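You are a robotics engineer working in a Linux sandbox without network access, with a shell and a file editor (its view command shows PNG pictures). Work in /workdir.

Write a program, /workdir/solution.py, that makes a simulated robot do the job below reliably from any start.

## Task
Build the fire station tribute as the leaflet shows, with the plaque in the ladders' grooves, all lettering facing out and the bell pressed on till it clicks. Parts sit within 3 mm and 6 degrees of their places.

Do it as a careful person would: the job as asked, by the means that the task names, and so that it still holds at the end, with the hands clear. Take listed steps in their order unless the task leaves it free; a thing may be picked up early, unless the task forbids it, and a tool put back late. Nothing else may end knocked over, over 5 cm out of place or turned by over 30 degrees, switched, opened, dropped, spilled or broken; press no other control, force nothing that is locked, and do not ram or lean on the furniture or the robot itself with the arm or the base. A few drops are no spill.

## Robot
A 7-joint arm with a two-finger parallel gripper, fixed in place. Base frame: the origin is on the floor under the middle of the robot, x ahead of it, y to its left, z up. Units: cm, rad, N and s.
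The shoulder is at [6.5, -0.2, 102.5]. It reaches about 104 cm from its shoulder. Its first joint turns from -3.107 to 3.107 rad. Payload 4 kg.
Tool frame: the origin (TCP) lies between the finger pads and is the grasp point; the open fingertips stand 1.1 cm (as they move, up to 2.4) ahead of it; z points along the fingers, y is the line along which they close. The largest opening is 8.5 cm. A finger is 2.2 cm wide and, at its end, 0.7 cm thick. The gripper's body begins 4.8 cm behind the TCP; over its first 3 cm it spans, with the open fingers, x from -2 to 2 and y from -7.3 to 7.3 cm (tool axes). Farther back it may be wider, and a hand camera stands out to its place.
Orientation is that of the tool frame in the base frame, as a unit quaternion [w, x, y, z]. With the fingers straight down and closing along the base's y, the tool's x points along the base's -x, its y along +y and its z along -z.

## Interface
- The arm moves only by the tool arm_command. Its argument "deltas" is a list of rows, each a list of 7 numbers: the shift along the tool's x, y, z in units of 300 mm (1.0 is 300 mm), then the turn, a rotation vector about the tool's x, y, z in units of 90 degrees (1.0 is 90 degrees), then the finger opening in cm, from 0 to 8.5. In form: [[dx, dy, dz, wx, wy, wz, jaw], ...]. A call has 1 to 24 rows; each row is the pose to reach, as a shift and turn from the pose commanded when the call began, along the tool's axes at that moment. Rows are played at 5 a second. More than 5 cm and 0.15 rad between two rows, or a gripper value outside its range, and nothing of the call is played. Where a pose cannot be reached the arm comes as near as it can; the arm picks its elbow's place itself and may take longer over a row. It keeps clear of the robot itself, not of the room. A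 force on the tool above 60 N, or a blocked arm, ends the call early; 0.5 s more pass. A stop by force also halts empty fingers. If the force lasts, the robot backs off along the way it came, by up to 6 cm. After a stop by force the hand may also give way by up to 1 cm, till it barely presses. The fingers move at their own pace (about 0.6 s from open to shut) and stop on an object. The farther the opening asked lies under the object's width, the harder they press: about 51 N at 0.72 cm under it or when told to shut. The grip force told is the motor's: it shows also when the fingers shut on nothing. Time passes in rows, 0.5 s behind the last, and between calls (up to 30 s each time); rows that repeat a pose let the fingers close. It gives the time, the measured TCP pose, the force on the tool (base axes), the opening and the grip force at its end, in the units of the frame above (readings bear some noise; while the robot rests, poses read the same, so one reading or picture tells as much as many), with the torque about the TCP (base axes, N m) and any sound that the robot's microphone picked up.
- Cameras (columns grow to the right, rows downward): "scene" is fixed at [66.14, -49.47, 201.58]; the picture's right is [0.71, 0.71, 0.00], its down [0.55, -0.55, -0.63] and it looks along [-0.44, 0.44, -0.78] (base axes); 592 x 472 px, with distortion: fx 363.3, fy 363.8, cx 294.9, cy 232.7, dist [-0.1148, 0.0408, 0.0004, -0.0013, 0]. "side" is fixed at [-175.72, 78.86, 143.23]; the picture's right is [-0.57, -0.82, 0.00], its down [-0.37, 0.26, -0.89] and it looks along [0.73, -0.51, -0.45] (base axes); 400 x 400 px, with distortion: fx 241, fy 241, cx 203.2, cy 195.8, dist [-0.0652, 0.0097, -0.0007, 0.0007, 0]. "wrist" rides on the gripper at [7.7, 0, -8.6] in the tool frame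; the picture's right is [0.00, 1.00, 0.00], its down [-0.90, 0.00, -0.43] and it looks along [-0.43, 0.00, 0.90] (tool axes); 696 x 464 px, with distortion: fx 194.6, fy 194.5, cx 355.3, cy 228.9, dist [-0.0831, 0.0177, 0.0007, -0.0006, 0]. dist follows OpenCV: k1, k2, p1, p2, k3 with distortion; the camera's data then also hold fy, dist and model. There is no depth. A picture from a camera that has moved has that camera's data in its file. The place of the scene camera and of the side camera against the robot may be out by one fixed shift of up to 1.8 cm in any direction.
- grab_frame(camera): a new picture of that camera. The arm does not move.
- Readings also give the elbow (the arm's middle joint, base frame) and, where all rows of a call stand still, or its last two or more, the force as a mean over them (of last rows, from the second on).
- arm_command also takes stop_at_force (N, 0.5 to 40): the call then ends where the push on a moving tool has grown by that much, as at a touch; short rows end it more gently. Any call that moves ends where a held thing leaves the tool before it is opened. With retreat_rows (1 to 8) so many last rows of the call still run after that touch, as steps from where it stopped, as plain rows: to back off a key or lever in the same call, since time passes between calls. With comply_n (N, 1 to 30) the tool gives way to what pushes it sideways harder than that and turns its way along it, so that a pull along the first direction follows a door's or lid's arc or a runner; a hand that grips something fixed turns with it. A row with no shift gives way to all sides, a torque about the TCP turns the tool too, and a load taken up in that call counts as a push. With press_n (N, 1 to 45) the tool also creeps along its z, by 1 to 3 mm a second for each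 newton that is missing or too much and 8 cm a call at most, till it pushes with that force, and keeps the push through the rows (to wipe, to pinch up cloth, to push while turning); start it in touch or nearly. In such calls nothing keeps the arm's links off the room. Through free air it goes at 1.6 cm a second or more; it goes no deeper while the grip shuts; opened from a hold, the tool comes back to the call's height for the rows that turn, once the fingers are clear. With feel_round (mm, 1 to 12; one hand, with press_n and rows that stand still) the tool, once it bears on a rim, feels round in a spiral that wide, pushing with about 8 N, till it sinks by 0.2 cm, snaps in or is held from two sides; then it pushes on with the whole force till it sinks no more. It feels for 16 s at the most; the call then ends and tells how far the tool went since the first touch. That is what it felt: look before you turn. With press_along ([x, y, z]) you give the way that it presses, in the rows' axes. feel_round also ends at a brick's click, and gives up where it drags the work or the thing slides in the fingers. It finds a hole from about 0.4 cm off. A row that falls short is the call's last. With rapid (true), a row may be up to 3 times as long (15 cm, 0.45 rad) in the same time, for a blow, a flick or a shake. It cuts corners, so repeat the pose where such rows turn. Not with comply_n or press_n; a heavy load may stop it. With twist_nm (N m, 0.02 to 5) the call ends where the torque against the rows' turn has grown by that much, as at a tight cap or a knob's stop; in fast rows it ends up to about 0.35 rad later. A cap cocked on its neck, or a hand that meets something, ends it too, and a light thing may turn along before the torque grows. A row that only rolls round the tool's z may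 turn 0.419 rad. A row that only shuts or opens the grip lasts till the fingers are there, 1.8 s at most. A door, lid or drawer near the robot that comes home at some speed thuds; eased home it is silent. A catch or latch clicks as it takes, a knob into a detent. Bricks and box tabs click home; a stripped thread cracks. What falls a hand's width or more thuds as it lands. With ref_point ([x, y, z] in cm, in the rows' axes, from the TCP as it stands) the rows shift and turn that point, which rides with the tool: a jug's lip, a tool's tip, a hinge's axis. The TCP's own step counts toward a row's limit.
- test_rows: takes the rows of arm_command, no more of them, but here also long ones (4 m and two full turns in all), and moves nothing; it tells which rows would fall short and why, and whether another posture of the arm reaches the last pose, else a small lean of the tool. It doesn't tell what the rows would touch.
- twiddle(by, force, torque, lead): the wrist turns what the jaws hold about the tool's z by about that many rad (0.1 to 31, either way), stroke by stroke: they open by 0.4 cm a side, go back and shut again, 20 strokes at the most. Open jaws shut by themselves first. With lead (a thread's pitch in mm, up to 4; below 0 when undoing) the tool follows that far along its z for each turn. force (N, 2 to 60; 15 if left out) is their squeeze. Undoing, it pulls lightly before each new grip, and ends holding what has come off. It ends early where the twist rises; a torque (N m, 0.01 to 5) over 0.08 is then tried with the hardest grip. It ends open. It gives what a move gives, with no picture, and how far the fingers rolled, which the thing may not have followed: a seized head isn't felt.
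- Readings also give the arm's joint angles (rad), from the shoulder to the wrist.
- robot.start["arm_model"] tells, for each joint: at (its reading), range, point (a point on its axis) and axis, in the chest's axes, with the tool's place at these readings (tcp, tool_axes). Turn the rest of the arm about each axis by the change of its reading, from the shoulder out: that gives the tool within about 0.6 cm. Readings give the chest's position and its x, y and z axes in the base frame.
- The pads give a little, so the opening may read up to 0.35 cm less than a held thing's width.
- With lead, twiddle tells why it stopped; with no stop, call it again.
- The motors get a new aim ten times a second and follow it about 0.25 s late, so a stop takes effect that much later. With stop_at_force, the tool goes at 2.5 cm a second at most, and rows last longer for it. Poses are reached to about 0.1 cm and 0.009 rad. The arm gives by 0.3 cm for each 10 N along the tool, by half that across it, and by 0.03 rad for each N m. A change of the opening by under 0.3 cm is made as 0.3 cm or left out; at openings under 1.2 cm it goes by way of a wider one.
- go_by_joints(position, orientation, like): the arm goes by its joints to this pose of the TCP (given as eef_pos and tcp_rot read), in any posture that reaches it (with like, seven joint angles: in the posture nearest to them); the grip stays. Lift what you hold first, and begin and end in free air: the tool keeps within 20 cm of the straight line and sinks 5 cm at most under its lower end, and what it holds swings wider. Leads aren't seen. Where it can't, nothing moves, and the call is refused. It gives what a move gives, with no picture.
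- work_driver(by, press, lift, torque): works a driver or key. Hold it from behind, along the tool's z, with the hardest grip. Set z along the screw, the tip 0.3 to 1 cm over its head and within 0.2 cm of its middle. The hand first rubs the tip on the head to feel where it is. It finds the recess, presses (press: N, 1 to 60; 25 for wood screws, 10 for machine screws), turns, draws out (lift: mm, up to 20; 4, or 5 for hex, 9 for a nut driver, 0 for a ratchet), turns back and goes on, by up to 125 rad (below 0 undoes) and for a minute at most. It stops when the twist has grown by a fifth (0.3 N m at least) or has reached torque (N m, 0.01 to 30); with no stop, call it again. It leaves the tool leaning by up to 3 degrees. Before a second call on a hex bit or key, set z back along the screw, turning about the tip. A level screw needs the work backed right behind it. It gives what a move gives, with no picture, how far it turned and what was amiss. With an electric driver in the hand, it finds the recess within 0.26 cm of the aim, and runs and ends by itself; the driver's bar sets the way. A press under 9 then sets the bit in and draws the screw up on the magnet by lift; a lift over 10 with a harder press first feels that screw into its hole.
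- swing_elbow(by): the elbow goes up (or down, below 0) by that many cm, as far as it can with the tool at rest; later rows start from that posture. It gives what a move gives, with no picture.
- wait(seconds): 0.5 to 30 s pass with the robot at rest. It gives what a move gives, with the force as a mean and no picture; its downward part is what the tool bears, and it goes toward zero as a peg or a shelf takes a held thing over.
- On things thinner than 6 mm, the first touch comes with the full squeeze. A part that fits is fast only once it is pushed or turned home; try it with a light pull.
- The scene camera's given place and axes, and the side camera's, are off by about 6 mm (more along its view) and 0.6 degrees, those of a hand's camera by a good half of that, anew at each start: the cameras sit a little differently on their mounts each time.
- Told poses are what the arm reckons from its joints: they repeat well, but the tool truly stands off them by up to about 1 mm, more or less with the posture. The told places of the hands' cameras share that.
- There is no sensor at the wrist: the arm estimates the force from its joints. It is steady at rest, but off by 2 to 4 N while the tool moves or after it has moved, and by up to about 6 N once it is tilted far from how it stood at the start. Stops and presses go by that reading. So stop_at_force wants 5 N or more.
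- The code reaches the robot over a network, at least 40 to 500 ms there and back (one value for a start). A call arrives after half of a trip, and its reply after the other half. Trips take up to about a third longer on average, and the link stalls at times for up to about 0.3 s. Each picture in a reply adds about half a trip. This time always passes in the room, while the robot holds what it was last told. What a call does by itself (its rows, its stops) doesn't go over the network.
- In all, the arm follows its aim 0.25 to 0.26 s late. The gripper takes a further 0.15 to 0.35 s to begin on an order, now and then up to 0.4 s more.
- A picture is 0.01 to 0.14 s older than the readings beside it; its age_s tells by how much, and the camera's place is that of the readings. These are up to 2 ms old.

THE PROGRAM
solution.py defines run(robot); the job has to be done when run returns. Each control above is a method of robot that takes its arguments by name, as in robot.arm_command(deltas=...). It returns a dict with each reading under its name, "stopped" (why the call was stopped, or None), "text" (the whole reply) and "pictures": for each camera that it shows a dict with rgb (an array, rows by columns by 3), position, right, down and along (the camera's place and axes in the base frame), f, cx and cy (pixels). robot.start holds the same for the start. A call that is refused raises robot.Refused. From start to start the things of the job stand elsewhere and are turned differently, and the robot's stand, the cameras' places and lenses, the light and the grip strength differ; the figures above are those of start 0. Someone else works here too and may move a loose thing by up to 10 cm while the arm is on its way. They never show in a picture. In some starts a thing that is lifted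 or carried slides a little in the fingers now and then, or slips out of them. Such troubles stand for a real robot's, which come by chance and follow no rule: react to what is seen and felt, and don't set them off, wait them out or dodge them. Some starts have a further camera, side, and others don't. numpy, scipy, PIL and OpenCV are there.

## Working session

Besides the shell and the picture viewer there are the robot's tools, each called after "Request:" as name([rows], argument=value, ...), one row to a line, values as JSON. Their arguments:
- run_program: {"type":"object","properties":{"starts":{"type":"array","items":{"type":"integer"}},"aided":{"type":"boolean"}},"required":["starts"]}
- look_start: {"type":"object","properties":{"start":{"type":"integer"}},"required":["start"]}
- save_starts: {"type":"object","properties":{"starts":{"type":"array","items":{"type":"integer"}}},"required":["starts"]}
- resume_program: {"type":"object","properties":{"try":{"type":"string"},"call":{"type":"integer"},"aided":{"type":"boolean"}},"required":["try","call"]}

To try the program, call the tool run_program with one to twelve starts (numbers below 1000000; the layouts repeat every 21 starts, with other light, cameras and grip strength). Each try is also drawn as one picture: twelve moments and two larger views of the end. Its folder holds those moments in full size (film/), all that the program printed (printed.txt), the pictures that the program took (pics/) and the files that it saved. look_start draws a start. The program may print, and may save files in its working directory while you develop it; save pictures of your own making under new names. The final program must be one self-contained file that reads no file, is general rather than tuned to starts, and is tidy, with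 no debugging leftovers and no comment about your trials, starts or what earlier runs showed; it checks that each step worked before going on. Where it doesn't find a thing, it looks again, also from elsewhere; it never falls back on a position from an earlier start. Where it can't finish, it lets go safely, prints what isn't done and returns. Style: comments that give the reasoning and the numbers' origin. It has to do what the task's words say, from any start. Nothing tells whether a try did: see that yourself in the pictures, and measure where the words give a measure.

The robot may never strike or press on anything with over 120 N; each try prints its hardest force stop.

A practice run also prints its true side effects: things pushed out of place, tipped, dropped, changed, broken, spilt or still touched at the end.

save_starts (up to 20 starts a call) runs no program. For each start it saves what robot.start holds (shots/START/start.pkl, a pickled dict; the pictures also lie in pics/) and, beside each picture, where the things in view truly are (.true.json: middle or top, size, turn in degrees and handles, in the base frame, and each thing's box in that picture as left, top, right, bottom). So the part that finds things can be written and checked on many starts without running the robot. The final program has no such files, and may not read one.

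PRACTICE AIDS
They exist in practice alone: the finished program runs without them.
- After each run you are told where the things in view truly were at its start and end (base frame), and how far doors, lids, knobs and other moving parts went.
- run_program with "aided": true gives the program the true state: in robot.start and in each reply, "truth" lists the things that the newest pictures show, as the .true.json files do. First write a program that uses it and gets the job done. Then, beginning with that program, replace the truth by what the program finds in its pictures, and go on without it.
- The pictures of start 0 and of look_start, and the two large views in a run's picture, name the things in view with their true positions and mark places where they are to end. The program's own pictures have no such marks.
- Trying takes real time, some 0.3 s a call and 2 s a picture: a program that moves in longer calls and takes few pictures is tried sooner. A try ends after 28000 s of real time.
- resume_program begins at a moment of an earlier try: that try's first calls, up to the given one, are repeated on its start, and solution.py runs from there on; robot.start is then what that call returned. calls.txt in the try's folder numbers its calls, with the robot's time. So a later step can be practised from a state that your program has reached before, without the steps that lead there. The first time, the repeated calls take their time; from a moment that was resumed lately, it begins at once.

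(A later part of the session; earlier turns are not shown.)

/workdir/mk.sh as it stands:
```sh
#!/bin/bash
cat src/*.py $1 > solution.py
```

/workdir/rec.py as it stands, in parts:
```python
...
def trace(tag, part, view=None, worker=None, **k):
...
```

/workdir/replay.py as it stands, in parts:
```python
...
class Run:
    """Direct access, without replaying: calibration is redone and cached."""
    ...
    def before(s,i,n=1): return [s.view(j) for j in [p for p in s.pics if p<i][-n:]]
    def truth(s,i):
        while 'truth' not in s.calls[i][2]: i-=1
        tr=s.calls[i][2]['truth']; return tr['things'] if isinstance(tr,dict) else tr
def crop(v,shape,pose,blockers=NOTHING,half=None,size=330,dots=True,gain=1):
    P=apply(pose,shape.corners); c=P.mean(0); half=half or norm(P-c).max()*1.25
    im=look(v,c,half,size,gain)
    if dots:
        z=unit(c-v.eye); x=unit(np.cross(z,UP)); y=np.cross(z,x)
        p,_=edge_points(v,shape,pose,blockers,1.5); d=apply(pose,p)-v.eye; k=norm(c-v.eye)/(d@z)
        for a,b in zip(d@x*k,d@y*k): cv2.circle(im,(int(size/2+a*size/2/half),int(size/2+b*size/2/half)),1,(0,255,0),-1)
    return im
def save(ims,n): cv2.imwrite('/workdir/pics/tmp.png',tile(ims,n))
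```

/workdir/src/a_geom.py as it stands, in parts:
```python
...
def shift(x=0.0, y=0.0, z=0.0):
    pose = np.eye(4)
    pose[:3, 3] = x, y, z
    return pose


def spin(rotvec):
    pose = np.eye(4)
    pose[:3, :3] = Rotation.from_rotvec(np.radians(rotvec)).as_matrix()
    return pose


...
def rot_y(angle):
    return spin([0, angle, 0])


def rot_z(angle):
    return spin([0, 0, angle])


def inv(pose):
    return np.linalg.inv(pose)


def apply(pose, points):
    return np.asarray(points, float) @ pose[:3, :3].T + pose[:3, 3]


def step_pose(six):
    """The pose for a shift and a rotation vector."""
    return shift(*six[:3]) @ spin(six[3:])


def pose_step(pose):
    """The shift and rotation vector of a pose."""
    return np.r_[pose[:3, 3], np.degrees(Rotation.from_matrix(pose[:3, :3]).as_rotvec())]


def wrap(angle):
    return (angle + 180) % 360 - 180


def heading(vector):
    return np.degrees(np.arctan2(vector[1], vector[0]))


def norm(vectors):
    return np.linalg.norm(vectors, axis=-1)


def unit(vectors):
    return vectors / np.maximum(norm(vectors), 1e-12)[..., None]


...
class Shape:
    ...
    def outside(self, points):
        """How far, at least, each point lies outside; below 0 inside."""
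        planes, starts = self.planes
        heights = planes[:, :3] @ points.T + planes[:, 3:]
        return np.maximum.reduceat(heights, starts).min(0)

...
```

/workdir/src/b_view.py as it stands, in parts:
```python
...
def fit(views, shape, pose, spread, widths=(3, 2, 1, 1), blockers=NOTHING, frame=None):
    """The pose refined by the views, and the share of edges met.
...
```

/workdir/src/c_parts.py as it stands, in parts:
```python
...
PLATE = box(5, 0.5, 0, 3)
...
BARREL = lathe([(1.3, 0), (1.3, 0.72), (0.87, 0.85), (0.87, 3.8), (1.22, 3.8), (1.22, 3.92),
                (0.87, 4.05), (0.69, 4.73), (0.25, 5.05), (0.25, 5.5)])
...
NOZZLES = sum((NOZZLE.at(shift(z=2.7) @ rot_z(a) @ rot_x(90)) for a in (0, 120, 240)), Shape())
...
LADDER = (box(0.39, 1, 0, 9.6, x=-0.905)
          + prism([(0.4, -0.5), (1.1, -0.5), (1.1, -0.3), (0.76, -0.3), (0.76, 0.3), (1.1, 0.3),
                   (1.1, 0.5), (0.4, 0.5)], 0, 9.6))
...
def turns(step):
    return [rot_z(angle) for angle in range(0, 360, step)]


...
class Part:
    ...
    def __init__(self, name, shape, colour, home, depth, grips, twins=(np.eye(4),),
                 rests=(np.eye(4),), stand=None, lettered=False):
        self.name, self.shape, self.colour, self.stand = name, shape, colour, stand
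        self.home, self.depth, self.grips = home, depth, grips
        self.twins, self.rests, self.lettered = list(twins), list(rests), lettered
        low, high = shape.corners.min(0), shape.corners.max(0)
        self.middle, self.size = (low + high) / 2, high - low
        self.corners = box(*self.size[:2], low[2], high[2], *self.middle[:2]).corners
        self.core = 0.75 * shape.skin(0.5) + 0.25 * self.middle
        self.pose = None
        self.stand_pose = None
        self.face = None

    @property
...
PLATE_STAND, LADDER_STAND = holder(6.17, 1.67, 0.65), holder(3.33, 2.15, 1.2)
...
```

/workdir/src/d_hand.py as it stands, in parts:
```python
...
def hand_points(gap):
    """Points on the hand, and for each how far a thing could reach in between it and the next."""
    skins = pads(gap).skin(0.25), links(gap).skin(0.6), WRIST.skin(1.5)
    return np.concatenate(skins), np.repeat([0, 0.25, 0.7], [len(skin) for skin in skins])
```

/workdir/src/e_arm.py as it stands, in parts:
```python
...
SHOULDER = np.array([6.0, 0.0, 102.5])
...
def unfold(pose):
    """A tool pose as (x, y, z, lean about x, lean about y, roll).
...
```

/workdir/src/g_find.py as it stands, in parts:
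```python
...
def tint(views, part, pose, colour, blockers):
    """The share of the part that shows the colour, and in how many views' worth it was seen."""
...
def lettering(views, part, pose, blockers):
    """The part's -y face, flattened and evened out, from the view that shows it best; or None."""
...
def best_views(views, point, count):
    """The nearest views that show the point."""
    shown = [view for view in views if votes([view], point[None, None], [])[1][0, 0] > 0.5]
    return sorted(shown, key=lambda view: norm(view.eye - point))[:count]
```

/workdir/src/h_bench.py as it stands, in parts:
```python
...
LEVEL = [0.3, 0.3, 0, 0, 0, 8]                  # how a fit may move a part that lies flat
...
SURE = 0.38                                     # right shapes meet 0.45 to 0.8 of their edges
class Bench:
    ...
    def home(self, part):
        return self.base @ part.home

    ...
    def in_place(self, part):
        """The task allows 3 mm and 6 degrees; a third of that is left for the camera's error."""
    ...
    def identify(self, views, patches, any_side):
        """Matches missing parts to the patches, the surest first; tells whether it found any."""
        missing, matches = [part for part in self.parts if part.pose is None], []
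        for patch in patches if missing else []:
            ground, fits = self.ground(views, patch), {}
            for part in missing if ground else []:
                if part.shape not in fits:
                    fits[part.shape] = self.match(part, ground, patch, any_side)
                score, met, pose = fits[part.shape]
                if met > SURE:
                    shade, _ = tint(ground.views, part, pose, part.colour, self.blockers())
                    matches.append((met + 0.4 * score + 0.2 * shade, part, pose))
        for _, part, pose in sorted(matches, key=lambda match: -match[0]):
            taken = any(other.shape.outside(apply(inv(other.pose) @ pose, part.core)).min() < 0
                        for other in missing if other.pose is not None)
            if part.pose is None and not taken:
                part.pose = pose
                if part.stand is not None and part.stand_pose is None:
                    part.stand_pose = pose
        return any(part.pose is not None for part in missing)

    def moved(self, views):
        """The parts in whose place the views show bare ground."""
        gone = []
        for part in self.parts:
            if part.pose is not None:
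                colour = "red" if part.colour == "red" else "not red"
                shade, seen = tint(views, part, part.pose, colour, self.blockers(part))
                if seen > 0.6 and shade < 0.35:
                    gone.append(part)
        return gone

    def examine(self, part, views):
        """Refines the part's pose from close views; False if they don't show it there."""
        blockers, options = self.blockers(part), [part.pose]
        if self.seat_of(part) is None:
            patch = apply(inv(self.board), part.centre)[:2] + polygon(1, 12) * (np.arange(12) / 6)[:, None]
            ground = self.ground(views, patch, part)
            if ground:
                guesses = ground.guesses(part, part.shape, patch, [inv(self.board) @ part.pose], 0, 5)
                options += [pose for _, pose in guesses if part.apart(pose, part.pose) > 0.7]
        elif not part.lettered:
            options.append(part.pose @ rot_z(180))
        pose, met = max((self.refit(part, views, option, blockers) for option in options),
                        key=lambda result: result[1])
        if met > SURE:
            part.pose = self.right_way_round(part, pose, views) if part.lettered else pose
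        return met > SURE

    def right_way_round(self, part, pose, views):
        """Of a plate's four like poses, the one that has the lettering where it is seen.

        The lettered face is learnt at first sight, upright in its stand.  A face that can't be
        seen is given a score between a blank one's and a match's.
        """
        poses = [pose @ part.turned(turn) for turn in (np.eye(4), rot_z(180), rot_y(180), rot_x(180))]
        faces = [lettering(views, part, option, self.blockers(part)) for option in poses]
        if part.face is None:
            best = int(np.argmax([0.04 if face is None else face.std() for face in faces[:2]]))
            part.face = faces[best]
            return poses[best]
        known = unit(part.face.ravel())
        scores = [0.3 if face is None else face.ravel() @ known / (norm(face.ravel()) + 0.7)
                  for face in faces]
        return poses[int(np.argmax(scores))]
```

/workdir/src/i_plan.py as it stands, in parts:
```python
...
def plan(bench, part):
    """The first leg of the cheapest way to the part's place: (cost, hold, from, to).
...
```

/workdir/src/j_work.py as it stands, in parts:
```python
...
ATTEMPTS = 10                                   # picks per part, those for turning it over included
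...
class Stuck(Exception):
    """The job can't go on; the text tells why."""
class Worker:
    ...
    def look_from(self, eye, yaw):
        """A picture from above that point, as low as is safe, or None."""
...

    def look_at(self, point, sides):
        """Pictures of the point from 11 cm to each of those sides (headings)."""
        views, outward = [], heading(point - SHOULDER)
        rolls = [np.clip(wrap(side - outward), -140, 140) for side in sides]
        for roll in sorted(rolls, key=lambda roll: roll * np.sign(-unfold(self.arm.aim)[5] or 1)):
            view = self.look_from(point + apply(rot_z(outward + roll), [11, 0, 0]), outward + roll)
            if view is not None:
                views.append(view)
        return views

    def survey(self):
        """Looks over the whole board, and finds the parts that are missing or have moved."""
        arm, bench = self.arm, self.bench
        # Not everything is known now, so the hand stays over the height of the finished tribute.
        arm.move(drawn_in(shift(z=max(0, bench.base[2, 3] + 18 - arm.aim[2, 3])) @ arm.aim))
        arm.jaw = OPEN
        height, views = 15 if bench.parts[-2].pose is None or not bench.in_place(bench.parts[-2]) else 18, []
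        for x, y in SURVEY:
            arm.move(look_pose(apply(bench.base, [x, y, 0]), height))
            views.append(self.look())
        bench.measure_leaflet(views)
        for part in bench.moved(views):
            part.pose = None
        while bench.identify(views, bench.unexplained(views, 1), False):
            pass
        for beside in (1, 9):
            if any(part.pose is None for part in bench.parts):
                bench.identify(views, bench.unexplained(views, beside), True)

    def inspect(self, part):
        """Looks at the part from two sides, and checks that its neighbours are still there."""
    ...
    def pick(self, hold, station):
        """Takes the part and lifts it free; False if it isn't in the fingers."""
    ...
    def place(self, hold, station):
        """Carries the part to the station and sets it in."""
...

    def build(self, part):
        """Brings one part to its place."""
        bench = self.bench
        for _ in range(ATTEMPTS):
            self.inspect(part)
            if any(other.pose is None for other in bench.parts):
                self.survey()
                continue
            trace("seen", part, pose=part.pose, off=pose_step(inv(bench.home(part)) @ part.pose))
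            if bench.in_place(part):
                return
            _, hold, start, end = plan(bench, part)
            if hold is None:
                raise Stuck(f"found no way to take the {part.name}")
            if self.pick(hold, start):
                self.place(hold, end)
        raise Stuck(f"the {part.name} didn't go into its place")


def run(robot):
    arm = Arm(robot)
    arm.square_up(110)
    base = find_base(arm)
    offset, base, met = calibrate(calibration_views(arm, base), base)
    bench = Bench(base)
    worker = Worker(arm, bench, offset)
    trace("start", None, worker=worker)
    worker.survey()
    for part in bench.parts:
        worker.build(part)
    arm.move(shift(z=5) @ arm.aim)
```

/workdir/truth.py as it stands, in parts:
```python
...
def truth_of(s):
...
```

```bash
cd /workdir && cat runs/014*/log.txt | cut -c1-200 && ls runs && cat tab.py | head -30 && cat t12.py
```

```text
  18                  start    
  43 black name plate seen     err[-0.09  0.22 -0.  ] yaw-0 tilt0 off=[-12.16 -11.49  -0.5   -0.02   0.    59.62]
  46 black name plate before   err[-0.07  0.21 -0.  ] yaw0 tilt0 met=0.77
  49 black name plate grip     gap=0.49 width=0.5
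  50 black name plate gripped  err[-0.04  0.23 -0.03] yaw0 tilt1 
  53 black name plate hover    err[ 0.05  0.25 -0.04] yaw0 tilt1 shifted=[-0.01 -0.01  0.02  0.   -0.   -0.01]
  59 black name plate lower    height=-0.08 force=[-0.5 -1.   2.1] stopped=None off=[-0.01  0.   -0.08 -0.14  0.07  0.27]
  67 black name plate seen     err[ 0.1   0.18 -0.  ] yaw-179 tilt0 off=[   0.03    0.02    0.      0.01   -0.01 -179.57]
  70 black name plate before   err[ 0.11  0.17 -0.  ] yaw-179 tilt0 met=0.44
  73 black name plate grip     gap=0.49 width=0.5
  74 black name plate gripped  err[0.11 0.18 0.01] yaw180 tilt1 
  78 black name plate hover    err[-0.01  0.22  0.04] yaw-180 tilt1 shifted=[-0.01 -0.01  0.05 -0.    0.    0.02]
  81 black name plate lower    height=-0.01 force=[-0.2 -0.1  3.1] stopped=None off=[-0.05 -0.05 -0.01 -0.04  0.22 -0.12]
  89 black name plate seen     err[ 0.05  0.18 -0.  ] yaw-0 tilt0 off=[ -0.07   0.04   0.    -0.01   0.02 179.86]
  91 black name plate before   err[ 0.02  0.22 -0.  ] yaw-1 tilt0 met=0.42
  94 black name plate grip     gap=0.49 width=0.5
  95 black name plate gripped  err[ 0.05  0.21 -0.02] yaw-0 tilt0 
  99 black name plate hover    err[-0.04  0.13 -0.05] yaw0 tilt0 shifted=[-0.01 -0.02 -0.   -0.    0.    0.01]
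 102 black name plate lower    height=-0.05 force=[ 0.1 -1.7  3.1] stopped=None off=[ 0.    0.04 -0.05  0.23  0.13  0.12]
 110 black name plate seen     err[ 0.04  0.17 -0.  ] yaw0 tilt0 off=[-0.06  0.04  0.   -0.01 -0.01  0.09]
 115 gold name plate  seen     err[-0.06  0.2  -0.01] yaw0 tilt0 off=[-22.57  -5.42  -0.5   -0.01   0.01  -0.09]
 118 gold name plate  before   err[-0.07  0.17 -0.01] yaw0 tilt0 met=0.63
 121 gold name plate  grip     gap=0.49 width=0.5
 122 gold name plate  gripped  err[-0.1   0.2  -0.02] yaw-1 tilt0 
 125 gold name plate  hover    err[-0.01  0.14 -0.  ] yaw0 tilt0 shifted=[-0.   -0.    0.06  0.    0.    0.02]
 127 gold name plate  lower    height=-0.07 force=[ 0.7 -0.3  1.3] stopped=None off=[ 0.01 -0.04 -0.07  0.11 -0.24 -0.07]
 134 gold name plate  seen     err[ 0.03  0.16 -0.  ] yaw0 tilt0 off=[ 0.01 -0.05  0.   -0.01  0.01 -0.11]
 139 white name plate seen     err[-0.01  0.24 -0.01] yaw-0 tilt0 off=[-16.47  24.11  -0.5   -0.01   0.02 -60.17]
 142 white name plate before   err[-0.    0.25 -0.01] yaw-0 tilt0 met=0.79
 145 white name plate grip     gap=0.49 width=0.5
 146 white name plate gripped  err[-0.04  0.26 -0.01] yaw0 tilt0 
 149 white name plate hover    err[0.06 0.22 0.02] yaw-0 tilt0 shifted=[-0.04 -0.03  0.02 -0.    0.   -0.  ]
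 152 white name plate lower    height=-0.03 force=[-0.4 -0.7  1.5] stopped=None off=[ 0.02 -0.   -0.03 -0.08 -0.39 -0.02]
 159 white name plate seen     err[0.05 0.17 0.  ] yaw0 tilt0 off=[-0.03  0.01  0.    0.    0.02 -0.05]
 164 digit 2          seen     err[-0.05  0.26 -0.01] yaw0 tilt0 off=[-30.18  -1.23  -2.6   -0.02  -0.   -83.06]
 166 digit 2          before   err[-0.07  0.21 -0.01] yaw1 tilt0 met=0.64
 169 digit 2          grip     gap=3.39 width=3.4
 170 digit 2          gripped  err[-0.09  0.2  -0.05] yaw1 tilt0 
 173 digit 2          hover    err[-0.01  0.16 -0.03] yaw0 tilt1 shifted=[-0.01  0.03  0.05  0.    0.    0.07]
 178 digit 2          lower    height=-0.04 force=[ 0.4 -0.1  1.3] stopped=None off=[-0.06 -0.03 -0.04  0.22 -0.06 -0.04]
 185 digit 2          seen     err[ 0.07  0.2  -0.  ] yaw-0 tilt0 off=[-0.07  0.03  0.   -0.01  0.01 -0.34]
 190 digit 4          seen     err[ 0.04  0.27 -0.  ] yaw-0 tilt0 off=[-17.38   2.21  -2.6   -0.02  -0.   -99.14]
 193 digit 4          before   err[-0.    0.27 -0.  ] yaw0 tilt0 met=0.6
 196 digit 4          grip     gap=3.39 width=3.4
 197 digit 4          gripped  err[-0.01  0.24  0.01] yaw0 tilt0 
 200 digit 4          hover    err[ 0.1   0.14 -0.03] yaw0 tilt0 shifted=[ 0.02  0.01  0.06 -0.   -0.   -0.02]
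 205 digit 4          lower    height=-0.02 force=[ 0.5 -1.8  4.1] stopped=None off=[ 0.02 -0.   -0.02  0.03 -0.02  0.01]
Traceback (most recent call last):
  File "solution.py", line 1709, in run
    real_run(Recorder(robot))
    ~~~~~~~~^^^^^^^^^^^^^^^^^
  File "solution.py", line 1644, in run
    worker.build(part)
    ~~~~~~~~~~~~^^^^^^
  File "solution.py", line 1631, in build
    raise Stuck(f"the {part.name} didn't go into its place")
<run_path>.Stuck: the digit 4 didn't go into its place

002_start0
003_start0
004_start0
005_start0
006_start6
007_start6
008_start6
009_start0
009_start1
009_start10
009_start13
009_start15
009_start17
009_start18
009_start2
009_start3
009_start4
009_start5
009_start8
010_start2
011_start10
011_start13
011_start15
011_start17
011_start24
011_start39
011_start5
012_start1
012_start10
012_start6
013_start2
014_start6
import json,pickle,numpy as np
for s in range(20):
    d=pickle.load(open(f'shots/{s}/start.pkl','rb'))
    T={}
    for c in ['scene','wrist','side']:
        try: 
            for t in json.load(open(f'shots/{s}/pics/000_{c}.true.json'))['things']: T[(t['name'],tuple(t['centre']))]=t
        except Exception as e: print(e)
    b=[t for t in T.values() if 'finished' in t['name']][0]
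    a=np.radians(b['yaw']);R=np.array([[np.cos(a),np.sin(a)],[-np.sin(a),np.cos(a)]])
    c=np.array(b['centre'][:2])-R.T@[21.5,-4]
    print('==',s,d['eef_pos'],d['tcp_rot'],'base',c.round(1),b['centre'][2],b['yaw'], d['chest position'], [(k,v['rgb'].shape[:2],v['f']) for k,v in d['pictures'].items()])
    o=''
    for t in sorted(T.values(),key=lambda t:t['name']):
        p=R@(np.array(t['centre'][:2])-c)
        o+=f" {t['name'].replace('model ','').replace('number ','').replace('name ','')[:9]} {p[0]:.1f},{p[1]:.1f},{(t['yaw']-b['yaw']+180)%360-180:.0f};"
    print(o)
from truth import *
import time
def bench_of(s):
    B,T=truth_of(s); b=Bench(B); used=[]; b.leaflet=(-24,24,14.2)
    keys=['black name','gold name','white name','two','four','hydrant','ladder','ladder','finished','beam','bell']
    for p,k in zip(b.parts,keys):
        c=[t for t in sorted(T,key=lambda t:t['centre'][0]) if k in t['name'] and not any(norm(np.subtract(t['centre'],u))<1 for u in used)]
        if not c: continue
        t=c[0]; used.append(t['centre'])
        p.pose=shift(*t['centre'][:2],74.9)@rot_z(t['yaw'])
        if k=='hydrant': p.pose=p.pose@shift(0,.16)
        if t['tilt']>5:
            sg=1 if apply(inv(B),t['centre'])[1]<0 else -1
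            R=B@rot_x(sg*t['tilt'])@inv(B); R[:3,3]=0
            p.pose=shift(*t['centre'])@R@rot_z(t['yaw'])@shift(z=-.7)
        if p.stand: p.stand_pose=p.pose
    return b
def dry(b,p,tool):
    out=''
    for n in range(5):
        t=time.time(); cost,h,a,z=plan(b,p)
        if h is None: return out+' NOPLAN',tool
        pre=a.pose@h.frame@shift(z=-h.back)
        r1=route(b,tool,pre,h.opening)
        r2=route(b,shift(z=a.depth+.9)@a.pose@h.frame,shift(z=z.depth+.9)@z.pose@h.frame,h.closed,(p,inv(h.frame)))
        lean=[np.degrees(np.arccos(min(1,-(q.pose@h.frame)[2,2]))) for q in (a,z)]
        out+=f' [w{h.grip.width} tip{apply(h.frame,[0,0,tip_ahead(h.grip.width)])[2]:.1f} l{lean[0]:.0f}/{lean[1]:.0f} c{cost:.1f} {time.time()-t:.0f}s'+(' NOROUTE1' if r1 is None else '')+(' NOROUTE2' if r2 is None else '')+']'
        p.pose=z.pose; tool=z.pose@h.frame@shift(z=-h.back)
        if z.final: break
    return out,tool
if __name__=='__main__':
  for s in map(int,sys.argv[1:]):
    b=bench_of(s); tool=look_pose(b.base[:3,3],15); o=f'== {s}'
    for p in b.parts:
        if p.pose is None: continue
        r,tool=dry(b,p,tool)
        if len(sys.argv)<3 or 'NO' in r or r.count('[')>1 or 'l0/0' not in r: o+=f'\n  {p.name[:12]}{r}'
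    print(o,flush=True)
```

```bash
cd /workdir && cat dev.py truth.py && cat shots/6/*wrist*.true.json 2>/dev/null | head -50; ls shots/6 shots/6/*
```

```text
import glob,pickle,json,sys
for f in sorted(glob.glob('/workdir/src/*.py')): exec(compile(open(f).read(),f,'exec'))
def load(f): return pickle.load(open(f,'rb'))
np.set_printoptions(precision=3,suppress=True,linewidth=170)
from dev import *
def truth_of(s):
    T={}
    for c in ['scene','wrist','side']:
        try:
            for t in json.load(open(f'shots/{s}/pics/000_{c}.true.json'))['things']: T[(t['name'],tuple(t['centre']))]=t
        except Exception as e: pass
    b=[t for t in T.values() if 'finished' in t['name']][0]
    B=shift(*b['centre'][:2],74.9)@rot_z(-45)@shift(-21.5,4)
    return B,list(T.values())
def unpack(d,off):
    v=View.__new__(View); v.__dict__.update(d); v.rgb=v.rgb.astype(np.float32); v.camera=v.told@off; return v
def survey(run):
    d=load(glob.glob(f'runs/{run}/survey.pkl')[0]); o=d['off']
    d['cal']=[unpack(v,o) for v in d['cal']]; d['sur']=[unpack(v,o) for v in d['sur']]
    d['close']={k:[unpack(v,o) for v in L] for k,L in d.get('close',{}).items()}
    return d
def tile(ims,n):
    ims=[i if i.ndim==3 else np.dstack([i]*3) for i in ims]
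    h=max(i.shape[0] for i in ims);w=max(i.shape[1] for i in ims)
    ims=[np.pad(i,((0,h-i.shape[0]),(0,w-i.shape[1]),(0,0))) for i in ims]
    while len(ims)%n: ims.append(ims[0]*0)
    return np.vstack([np.hstack(ims[i:i+n]) for i in range(0,len(ims),n)])
def bgr(v): return np.ascontiguousarray(v.rgb[:,:,::-1].astype(np.uint8))
RUNS=sorted(f.split('/')[1] for f in glob.glob('runs/01[01]*/survey.pkl'))
SHAPES={'name plate':PLATE,'plaque':PLAQUE,'beam':BEAM,'bell':BELL,'hydrant':BARREL,'grooved':LADDER,'two':prism(TWO,0,1.4),'four':prism(FOUR,0,1.4),'large red':BASE}
def true_things(d):
    out=[]
    for t in d['truth']:
        for k,sh in SHAPES.items():
            if k in t['name']:
                p=shift(*t['centre'][:2],74.9)@rot_z(t['yaw'])
                if k=='hydrant': p=p@shift(0,.16)
                if not any(n==t['name'] and norm(q[:3,3]-p[:3,3])<1 for n,_,q,_ in out): out.append((t['name'],sh,p,t['tilt']))
    return out
def render(v,sh,pose):
    m=np.zeros(v.rgb.shape[:2],np.uint8)
    T=apply(pose,sh.triangles) if isinstance(sh,Shape) else sh
    for t in v.project(T): 
        if np.abs(t).max()<3000: cv2.fillConvexPoly(m,np.round(t*16).astype(np.int32),1,shift=4)
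    return m
shots/6/start.pkl

shots/6:
pics
start.pkl

shots/6/pics:
000_scene.json
000_scene.png
000_scene.true.json
000_side.json
000_side.png
000_side.true.json
000_wrist.json
000_wrist.png
000_wrist.true.json
```

```bash
cd /workdir && cat > q.py <<'E'
from replay import *
R=Run('014'); b=R.bench
B,T=truth_of(6)
ims=[]
def tp(i,key):
    t=[t for t in R.truth(i) if key in t['name']][0]
    return shift(*np.array(t['centre'])+[0,.2,-1.5])@rot_z(t['yaw'])
for key,ii in (('black name',(43,110)),('gold name',(115,134)),('white name',(139,159))):
  for i in ii:
    pose=tp(i,key)
    for v in R.before(i,2):
        p,met=fit([v],PLATE,pose,LEVEL)
        ims.append(crop(v,PLATE,p,dots=False,size=280))
        c=apply(p,[0,0,1.5]); print(key,i,round(met,2),(unit(c-v.eye)@p[:3,:3]).round(2),norm(c-v.eye).round(1))
save(ims,4)
E
python q.py
```

```text
black name 43 0.55 [ 0.32 -0.41 -0.85] 20.9
black name 43 0.44 [-0.46  0.24 -0.85] 20.9
black name 110 0.53 [ 0.31 -0.43 -0.85] 20.5
black name 110 0.5 [-0.23  0.48 -0.85] 20.6
gold name 115 0.62 [ 0.31 -0.42 -0.85] 20.9
gold name 115 0.55 [-0.48  0.2  -0.85] 20.9
gold name 134 0.59 [ 0.32 -0.43 -0.85] 20.5
gold name 134 0.6 [-0.32  0.42 -0.85] 20.5
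white name 139 0.51 [-0.47  0.23 -0.85] 21.0
white name 139 0.65 [ 0.31 -0.42 -0.85] 21.0
white name 159 0.64 [-0.31  0.43 -0.85] 20.5
white name 159 0.55 [ 0.32 -0.43 -0.85] 20.5
```

View /workdir/pics/tmp.png

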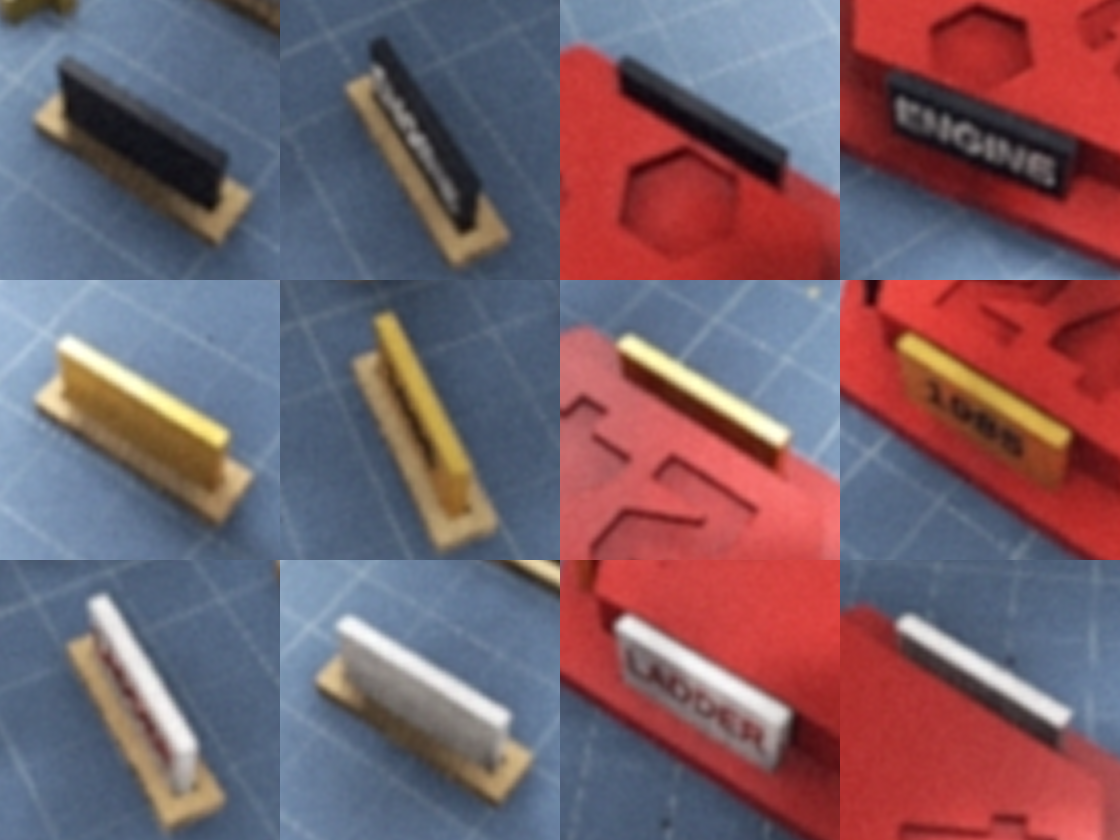

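```bash
cd /workdir && python - <<'E'
import re
def sub(f,a,b):
    s=open(f).read(); assert s.count(a)==1,(f,a,s.count(a)); open(f,'w').write(s.replace(a,b))
s=open('src/j_work.py').read()
a=s.index('    def look_at(self'); b=s.index('    def survey(self')
s=s[:a]+'''    def look_at(self, point, sides):
        """Pictures of the point from 11 cm to each of those sides (headings), the nearer first."""
        views, outward = [], heading(point - SHOULDER)
        for side in sorted(wrap(np.array(sides) - outward),
                           key=lambda side: abs(side - unfold(self.arm.aim)[5])):
            # The lens is wide enough for the wrist to stop 70 degrees short of facing the point.
            view = self.look_from(point + apply(rot_z(outward + side), [11, 0, 0]),
                                  outward + np.clip(side, -115, 115))
            if view is not None:
                views.append(view)
        return views

'''+s[b:]
a=s.index('    def build(self'); b=s.index('def run(robot')
s=s[:a]+'''    def locate(self, part):
        """Confirms the part's pose from close by; what isn't where it was is searched for."""
        parts = self.bench.parts
        for _ in range(4):
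            known = [other for other in parts if other.pose is not None]
            if self.inspect(part) and all(other.pose is not None for other in known):
                return
            trace("lost", part, lost=[other.name for other in parts if other.pose is None])
            self.survey()
        if not self.inspect(part):
            raise Stuck(f"can't find the {part.name}")

    def build(self, part):
        """Brings one part to its place."""
        bench = self.bench
        for _ in range(ATTEMPTS):
            self.locate(part)
            trace("seen", part, pose=part.pose, off=pose_step(inv(bench.home(part)) @ part.pose))
            if bench.in_place(part):
                return
            _, hold, start, end = plan(bench, part)
            if hold is None:
                raise Stuck(f"found no way to take the {part.name}")
            if self.pick(hold, start):
                self.place(hold, end)
        raise Stuck(f"the {part.name} didn't go into its place")


'''+s[b:]
open('src/j_work.py','w').write(s)

s=open('src/h_bench.py').read()
a=s.index('    def moved(self'); b=s.index('    def examine(self')
s=s[:a]+'''    def moved(self, views):
        """The loose parts in whose place the views show bare ground, and none of their edges."""
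        gone = []
        for part in self.parts:
            if part.pose is not None and not self.in_place(part):
                colour, blockers = "red" if part.colour == "red" else "not red", self.blockers(part)
                shade, seen = tint(views, part, part.pose, colour, blockers)
                if seen > 0.6 and shade < 0.35:
                    near = best_views(views, part.centre, 3)
                    if fit(near, part.shape, part.pose, [0.05] * 3 + [1] * 3, (1.5, 1), blockers)[1] < SURE:
                        gone.append(part)
        return gone

'''+s[b:]
a=s.index('    def right_way_round(self')
s=s[:a]+'''    def right_way_round(self, part, pose, views):
        """Of a plate's four like poses, the one that has the lettering where it is seen."""
        poses = [pose @ part.turned(turn) for turn in turns(180)]
        faces = [lettering(views, part, option, self.blockers(part)) for option in poses]
        # A blank face's contrast is about 0.025 and a lettered one's over 0.06.
        front, back = (0.04 if face is None else face.std() for face in faces)
        side = int(back > 1.2 * front)
        pose, face = poses[side], faces[side]
        trace("letters", part, front=front * 100, back=back * 100)
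        if face is not None and part.face is None:
            part.face = face
        elif face is not None:
            # It was first seen upright in its stand; only a fall can have turned it on its head.
            upright, inverted = (cv2.matchTemplate(turned, part.face[3:-3, 3:-3], cv2.TM_CCOEFF_NORMED).max()
                                 for turned in (face, face[::-1, ::-1].copy()))
            trace("upright", part, upright=upright, inverted=inverted)
            if part.fallen and inverted > upright:
                pose = pose @ part.turned(rot_y(180))
            part.fallen = False
        return pose
'''
s=s.replace('''                part.pose = pose
                if part.stand is not None''','''                part.pose, part.fallen = pose, any_side
                if part.stand is not None''')
open('src/h_bench.py','w').write(s)
sub('src/c_parts.py','''        self.face = None
''','''        self.face, self.fallen = None, False
''')
E
./mk.sh rec.py && python -c "import solution"
```

```text
(no output)
```

Request:
run_program(starts=[6], aided=true)

```text
start 6: the program ran to its end; ended at 969 s after 393 calls; force stops 0; side effects: none; picture: runs/015_start6/film.png
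truly, at the start (base frame, cm): black name plate middle [30.3, 52.2, 76.4], turned -45.0 degrees; gold name plate middle [20.4, 42.3, 76.4], turned -45.0 degrees; white name plate middle [25.3, 47.2, 76.4], turned -45.0 degrees; gold number two block middle [19.2, 54.1, 75.6], turned -128.0 degrees; gold number four block middle [32.9, 45.2, 75.6], turned -144.0 degrees; grooved model ladder middle [61.4, 26.7, 79.7], turned -45.0 degrees; grooved model ladder middle [66.7, 21.4, 79.7], turned -45.0 degrees; finished plaque middle [57.8, 17.5, 78.6], turned -45.0 degrees; red top beam middle [52.4, 9.3, 75.9], turned -105.0 degrees; yellow model hydrant middle [15.8, 48.6, 77.6], turned -177.0 degrees; gold model bell middle [62.4, 11.2, 76.3], turned 57.0 degrees
truly, at the end (base frame, cm): black name plate middle [38.2, 37.6, 76.9], turned -105.0 degrees; gold name plate middle [40.1, 30.1, 76.9], turned -45.0 degrees; white name plate middle [47.4, 28.2, 76.9], turned 15.0 degrees; gold number two block middle [41.4, 33.8, 78.2], turned -45.0 degrees; gold number four block middle [43.7, 31.4, 78.2], turned -45.0 degrees; grooved model ladder middle [43.8, 39.4, 81.3], turned -45.0 degrees; grooved model ladder middle [66.7, 21.4, 79.7], turned -45.0 degrees; finished plaque middle [57.8, 17.5, 78.6], turned -45.0 degrees; red top beam middle [52.4, 9.3, 75.9], turned -105.0 degrees; yellow model hydrant middle [40.5, 38.1, 80.0], turned -166.0 degrees; gold model bell middle [62.4, 11.2, 76.3], turned 57.0 degrees; blue project board middle [42.6, 32.7, 75.1], turned -45.0 degrees; large red hexagon base middle [45.5, 35.6, 76.4], turned -45.0 degrees
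truly, parts that move: brown kit box inner wall turns from 90 (shut) to 0 (open) degrees: -0 at the start, -0 to -0 on the way, -0 at the end; brown kit box left front ear turns from 90 (shut) to 0 (open) degrees: -0 at the start, -0 to -0 on the way, -0 at the end
Stuck("can't find the right ladder")
cpu 193
```

```bash
cd /workdir && cat runs/015*/log.txt | cut -c1-190 | grep -v -e ' grip ' -e before | tail -62
```

```text
  71 gold name plate  seen     err[-0.08  0.25 -0.02] yaw-0 tilt0 off=[-22.63  -5.38  -0.5   -0.01   0.01  -0.18]
  78 gold name plate  gripped  err[-0.04  0.28 -0.04] yaw-0 tilt2 
  81 gold name plate  hover    err[-0.02  0.31 -0.07] yaw-0 tilt2 shifted=[-0.02  0.02  0.06  0.    0.    0.02]
  84 gold name plate  lower    height=-0.07 force=[ 0.5 -0.7  1.8] stopped=None off=[-0.03  0.03 -0.07  0.08  0.03 -0.3 ]
  91 gold name plate  letters  front=8.81 back=4.0
  91 gold name plate  upright  upright=0.93 inverted=0.55
  91 gold name plate  seen     err[ 0.05  0.22 -0.01] yaw-0 tilt0 off=[ 0.05 -0.08  0.   -0.01  0.01 -0.25]
  96 white name plate letters  front=7.05 back=1.56
  96 white name plate seen     err[-0.04  0.25 -0.02] yaw0 tilt0 off=[-16.48  24.14  -0.5   -0.01   0.02 -60.04]
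 103 white name plate gripped  err[ 0.03  0.19 -0.07] yaw0 tilt2 
 106 white name plate hover    err[ 0.    0.22 -0.02] yaw-0 tilt2 shifted=[-0.02 -0.01  0.04  0.   -0.    0.01]
 109 white name plate lower    height=-0.07 force=[ 0.  -2.1  3.3] stopped=None off=[-0.02  0.   -0.07  0.06 -0.21 -0.17]
 116 white name plate letters  front=8.38 back=4.0
 116 white name plate upright  upright=0.94 inverted=0.35
 116 white name plate seen     err[ 0.08  0.2  -0.01] yaw0 tilt0 off=[-0.02 -0.07  0.    0.    0.02  0.04]
 121 digit 2          seen     err[-0.05  0.22 -0.02] yaw0 tilt0 off=[-30.16  -1.23  -2.6   -0.02  -0.   -82.79]
 128 digit 2          lost     lost=['digit 2']
 154 digit 2          seen     err[-0.03  0.2  -0.02] yaw0 tilt0 off=[-31.37   7.69  -2.6   -0.02  -0.   -86.05]
 161 digit 2          gripped  err[-0.04  0.16 -0.04] yaw0 tilt0 
 164 digit 2          hover    err[ 0.04  0.12 -0.05] yaw0 tilt0 shifted=[0.02 0.01 0.07 0.   0.   0.07]
 171 digit 2          lower    height=-0.03 force=[-0.7 -0.5  3.2] stopped=None off=[ 0.01  0.   -0.03  0.12 -0.18 -0.05]
 178 digit 2          seen     err[ 0.01  0.17 -0.01] yaw-0 tilt0 off=[-0.03  0.04  0.   -0.01  0.01 -0.21]
 183 digit 4          seen     err[ 0.04  0.27 -0.02] yaw0 tilt0 off=[-17.38   2.22  -2.6   -0.02  -0.   -98.92]
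 190 digit 4          gripped  err[-0.03  0.21 -0.05] yaw0 tilt0 
 193 digit 4          hover    err[ 0.13  0.15 -0.04] yaw0 tilt0 shifted=[0.02 0.02 0.06 0.   0.   0.02]
 197 digit 4          lower    height=-0.05 force=[ 0.5 -0.2  2.3] stopped=None off=[ 0.05 -0.   -0.05  0.13 -0.01 -0.03]
 204 digit 4          seen     err[-0.    0.15 -0.01] yaw0 tilt0 off=[-0.    0.    0.   -0.01  0.01 -0.15]
 209 hydrant          seen     err[0.02 0.18 0.17] yaw-40 tilt0 off=[ -25.01  -10.06   -2.26   -0.09   -0.05 -173.19]
 215 hydrant          gripped  err[0.07 0.2  0.06] yaw-42 tilt1 
 219 hydrant          hover    err[-0.09  0.22  0.09] yaw-42 tilt0 shifted=[-0.04  0.01  0.    0.    0.    0.  ]
 225 hydrant          lower    height=0.1 force=[ 0.2 -1.7  4.3] stopped=None off=[-0.05  0.02  0.1  -0.06 -0.02 -0.3 ]
 232 hydrant          seen     err[0.11 0.41 0.04] yaw122 tilt0 off=[ -0.03  -0.07   0.     0.01   0.02 163.11]
 238 hydrant          gripped  err[ 0.17  0.39 -0.05] yaw122 tilt0 
 242 hydrant          hover    err[-0.08  0.02  0.02] yaw121 tilt0 shifted=[-0.06  0.01  0.01  0.    0.    0.02]
 245 hydrant          lower    height=-0.0 force=[-0.7 -1.4  2.6] stopped=None off=[-0.02 -0.   -0.    0.2  -0.11 -0.16]
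 252 hydrant          seen     err[-0.08 -0.07  0.04] yaw120 tilt0 off=[ 0.01 -0.03  0.   -0.02  0.01 -1.64]
 257 left ladder      seen     err[ 0.05  0.21 -0.01] yaw1 tilt0 off=[21.46  3.35 -1.6  -0.01  0.01  0.78]
 263 left ladder      gripped  err[ 0.09  0.19 -0.03] yaw-0 tilt0 
 266 left ladder      hover    err[-0.01  0.18 -0.02] yaw0 tilt0 shifted=[-0.02  0.04  0.   -0.   -0.   -0.  ]
 268 left ladder      lower    height=0.01 force=[ 0.6 -0.7  3. ] stopped=None off=[ 0.03  0.02  0.01  0.09 -0.09 -0.12]
 275 left ladder      seen     err[ 0.04  0.18 -0.01] yaw1 tilt0 off=[ 0.03 -0.07  0.   -0.01  0.01  0.49]
 280 right ladder     seen     err[ 0.04  0.17 -0.01] yaw1 tilt0 off=[ -21.18   -3.3    -1.6     0.02    0.02 -179.28]
 287 right ladder     lost     lost=['right ladder']
 311 right ladder     seen     err[0.09 0.27 0.57] yaw1 tilt6 off=[ -21.34   -3.1    -0.97   -3.47   13.69 -178.43]
 318 right ladder     lost     lost=['right ladder']
 337 right ladder     lost     lost=['right ladder']
 356 right ladder     lost     lost=['right ladder']
 375 right ladder     lost     lost=['right ladder']
Traceback (most recent call last):
  File "solution.py", line 1726, in run
    real_run(Recorder(robot))
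    ~~~~~~~~^^^^^^^^^^^^^^^^^
  File "solution.py", line 1661, in run
    worker.build(part)
    ~~~~~~~~~~~~^^^^^^
  File "solution.py", line 1639, in build
    self.locate(part)
    ~~~~~~~~~~~^^^^^^
  File "solution.py", line 1633, in locate
    raise Stuck(f"can't find the {part.name}")
<run_path>.Stuck: can't find the right ladder
```

```bash
cd /workdir && sed -n '/ 280 right/,/ 318 right/p' runs/015*/log.txt | cut -c1-200; cat > q.py <<'E'
from replay import *
R=Run('015'); b=R.bench
ims=[]
t=[t for t in R.truth(280) if 'ladder' in t['name']]; t=max(t,key=lambda t:t['centre'][0]); print(t)
pose=shift(*np.array(t['centre'])+[0.04,.2,-4.8])@rot_z(t['yaw'])
for i in [p for p in R.pics if 275<p<=288]+[p for p in R.pics if 305<p<=319]:
    v=R.view(i); p,met=fit([v],LADDER,pose,np.array(LEVEL)/4,(4,3,2,1),apply(pose,LADDER_STAND.triangles))
    print(i,round(met,2),pose_step(inv(pose)@p),apply(inv(pose),v.eye))
    ims.append(crop(v,LADDER,pose,dots=False,size=300))
save(ims,5)
E
python q.py
```

```text
 280 right ladder     seen     err[ 0.04  0.17 -0.01] yaw1 tilt0 off=[ -21.18   -3.3    -1.6     0.02    0.02 -179.28]
 282 right ladder     before   err[-0.39 -0.2  -0.01] yaw0 tilt6 met=0.29
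 287 right ladder     lost     lost=['right ladder']
 311 right ladder     seen     err[0.09 0.27 0.57] yaw1 tilt6 off=[ -21.34   -3.1    -0.97   -3.47   13.69 -178.43]
 313 right ladder     before   err[0.46 0.56 0.55] yaw1 tilt0 met=0.3
 318 right ladder     lost     lost=['right ladder']
stop
{'name': 'grooved model ladder', 'centre': [67.0, 21.7, 79.7], 'size': [2.2, 1.0, 9.6], 'yaw': -45.0, 'tilt': 6, 'foot_top_z': [74.9, 84.5]}
276 0.24 [ 0.04 -0.12  0.    0.    0.   -3.22] [-6.38  8.52 19.42]
279 0.34 [ 0.07  0.05  0.   -0.   -0.    2.38] [ 6.33 -9.28 19.34]
281 0.29 [-0.03  0.01  0.    0.   -0.    0.75] [ 7.62 -0.07 21.31]
283 0.3 [ 0.04  0.1   0.   -0.    0.    1.89] [ 6.6  -9.2  19.44]
286 0.29 [ 0.06  0.08 -0.   -0.    0.   -1.76] [-6.48  8.29 19.34]
307 0.32 [ 0.06  0.11 -0.   -0.    0.   -0.85] [-6.35  9.22 19.36]
310 0.32 [ 0.03  0.1   0.   -0.    0.    2.55] [ 5.82 -8.9  19.42]
312 0.29 [-0.   -0.04  0.    0.   -0.    1.24] [ 6.87  2.85 21.92]
314 0.34 [ 0.04  0.06  0.   -0.   -0.    4.46] [ 6.55 -8.57 19.44]
317 0.24 [-0.08 -0.21  0.    0.    0.   -3.42] [-6.55  8.83 19.35]
```

View /workdir/pics/tmp.png

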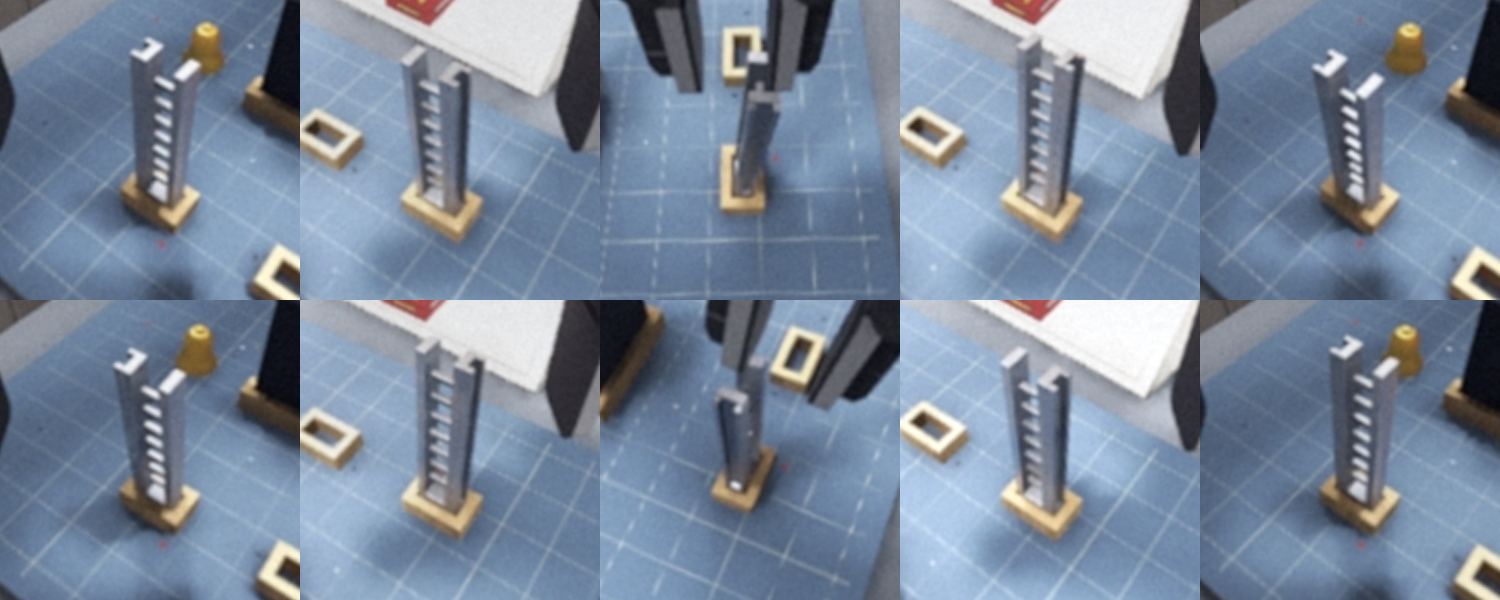

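```bash
cd /workdir && cat > q.py <<'E'
from replay import *
R=Run('015'); b=R.bench
def pose_of(o):
    w,x,y,z=o['tcp_rot']; return shift(*o['eef_pos'])@spin(Rotation.from_quat([x,y,z,w]).as_rotvec(degrees=True))
L=shift(66.7,21.4,74.9)@rot_z(-45)
p0=pose_of(R.calls[278][2])
for r in R.calls[280][1]['deltas']:
    p=p0@step_pose(np.array(r[:6])*([30]*3+[90]*3))
    print(apply(inv(L),p[:3,3]).round(1),r[6],[LADDER.outside(apply(inv(L)@p,hand_points(g)[0])).min().round(2) for g in (8.5,1.9)])
ims=[]
for i0 in (209,232,252):
  t=[t for t in R.truth(i0-1) if 'hydrant' in t['name']][0]; print(t)
  pose=shift(*np.array(t['centre'])+[0.04,.2,-2.75])@rot_z(t['yaw'])@shift(0,.16)
  V=R.before(i0,2)
  for v in V: ims.append(crop(v,BARREL+NOZZLES,pose,dots=False,size=330))
  for a in range(0,120,20):
    p,met=fit(V,BARREL+NOZZLES,pose@rot_z(a),LEVEL,(3,2,1,1)); print(a,round(met,2),pose_step(inv(pose)@p))
save(ims,3)
E
python q.py
```

```text
[ 1.3 -3.  10.9] 1.9 [np.float64(2.81), np.float64(0.58)]
[ 1.3 -3.  10.9] 1.9 [np.float64(2.81), np.float64(0.58)]
[ 1.1 -2.6 11.2] 1.9 [np.float64(2.22), np.float64(0.33)]
[ 1.  -2.2 11.4] 1.9 [np.float64(1.61), np.float64(-0.05)]
[ 0.8 -1.8 11.7] 1.9 [np.float64(1.56), np.float64(-0.29)]
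[ 0.6 -1.4 11.9] 1.9 [np.float64(1.77), np.float64(-0.12)]
[ 0.5 -1.1 12.2] 1.9 [np.float64(2.21), np.float64(0.13)]
[ 0.3 -0.7 12.4] 1.9 [np.float64(2.8), np.float64(0.37)]
[ 0.1 -0.3 12.7] 1.9 [np.float64(3.35), np.float64(0.62)]
[-0.   0.1 12.9] 1.9 [np.float64(3.65), np.float64(0.85)]
[-0.   0.1 12.9] 1.9 [np.float64(3.65), np.float64(0.85)]
[-0.   0.1 12.9] 1.9 [np.float64(3.65), np.float64(0.85)]
[-0.   0.1 12.9] 1.9 [np.float64(3.65), np.float64(0.85)]
[-0.   0.1 12.9] 1.9 [np.float64(3.65), np.float64(0.85)]
[-0.   0.1 12.9] 1.9 [np.float64(3.65), np.float64(0.85)]
{'name': 'yellow model hydrant', 'centre': [15.8, 48.6, 77.6], 'size': [3.0, 2.9, 5.5], 'yaw': -178.0, 'tilt': 0, 'foot_top_z': [74.9, 80.4]}
0 0.45 [ 0.11 -0.02  0.   -0.    0.   -0.08]
20 0.42 [ 0.08  0.03  0.    0.    0.   13.13]
40 0.39 [ 0.09  0.04  0.    0.    0.   41.7 ]
60 0.39 [ 0.07  0.05  0.    0.    0.   56.95]
80 0.39 [ 0.08  0.05  0.    0.    0.   80.57]
100 0.41 [  0.09   0.04   0.    -0.    -0.   107.64]
{'name': 'yellow model hydrant', 'centre': [40.5, 37.8, 80.0], 'size': [3.0, 2.9, 5.5], 'yaw': -4.0, 'tilt': 0, 'foot_top_z': [77.3, 82.8]}
0 0.38 [-0.08  0.02  0.    0.    0.    0.21]
20 0.36 [-0.08 -0.01  0.    0.    0.    5.65]
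40 0.39 [-0.07 -0.11  0.    0.    0.   43.36]
60 0.36 [-0.08 -0.1   0.    0.   -0.   57.83]
80 0.36 [-0.08 -0.1   0.    0.    0.   75.32]
100 0.4 [ -0.08   0.08   0.     0.    -0.   116.77]
{'name': 'yellow model hydrant', 'centre': [40.5, 38.1, 80.0], 'size': [3.0, 2.9, 5.5], 'yaw': -166.0, 'tilt': 0, 'foot_top_z': [77.3, 82.8]}
0 0.45 [ 0.07  0.03  0.    0.   -0.   -1.45]
20 0.42 [ 0.07  0.03  0.   -0.   -0.   19.  ]
40 0.4 [ 0.07  0.04  0.   -0.   -0.   37.7 ]
60 0.39 [ 0.07  0.03  0.   -0.   -0.   65.03]
80 0.41 [ 0.06  0.03  0.    0.   -0.   80.25]
100 0.42 [  0.07   0.03   0.    -0.    -0.   104.67]
```

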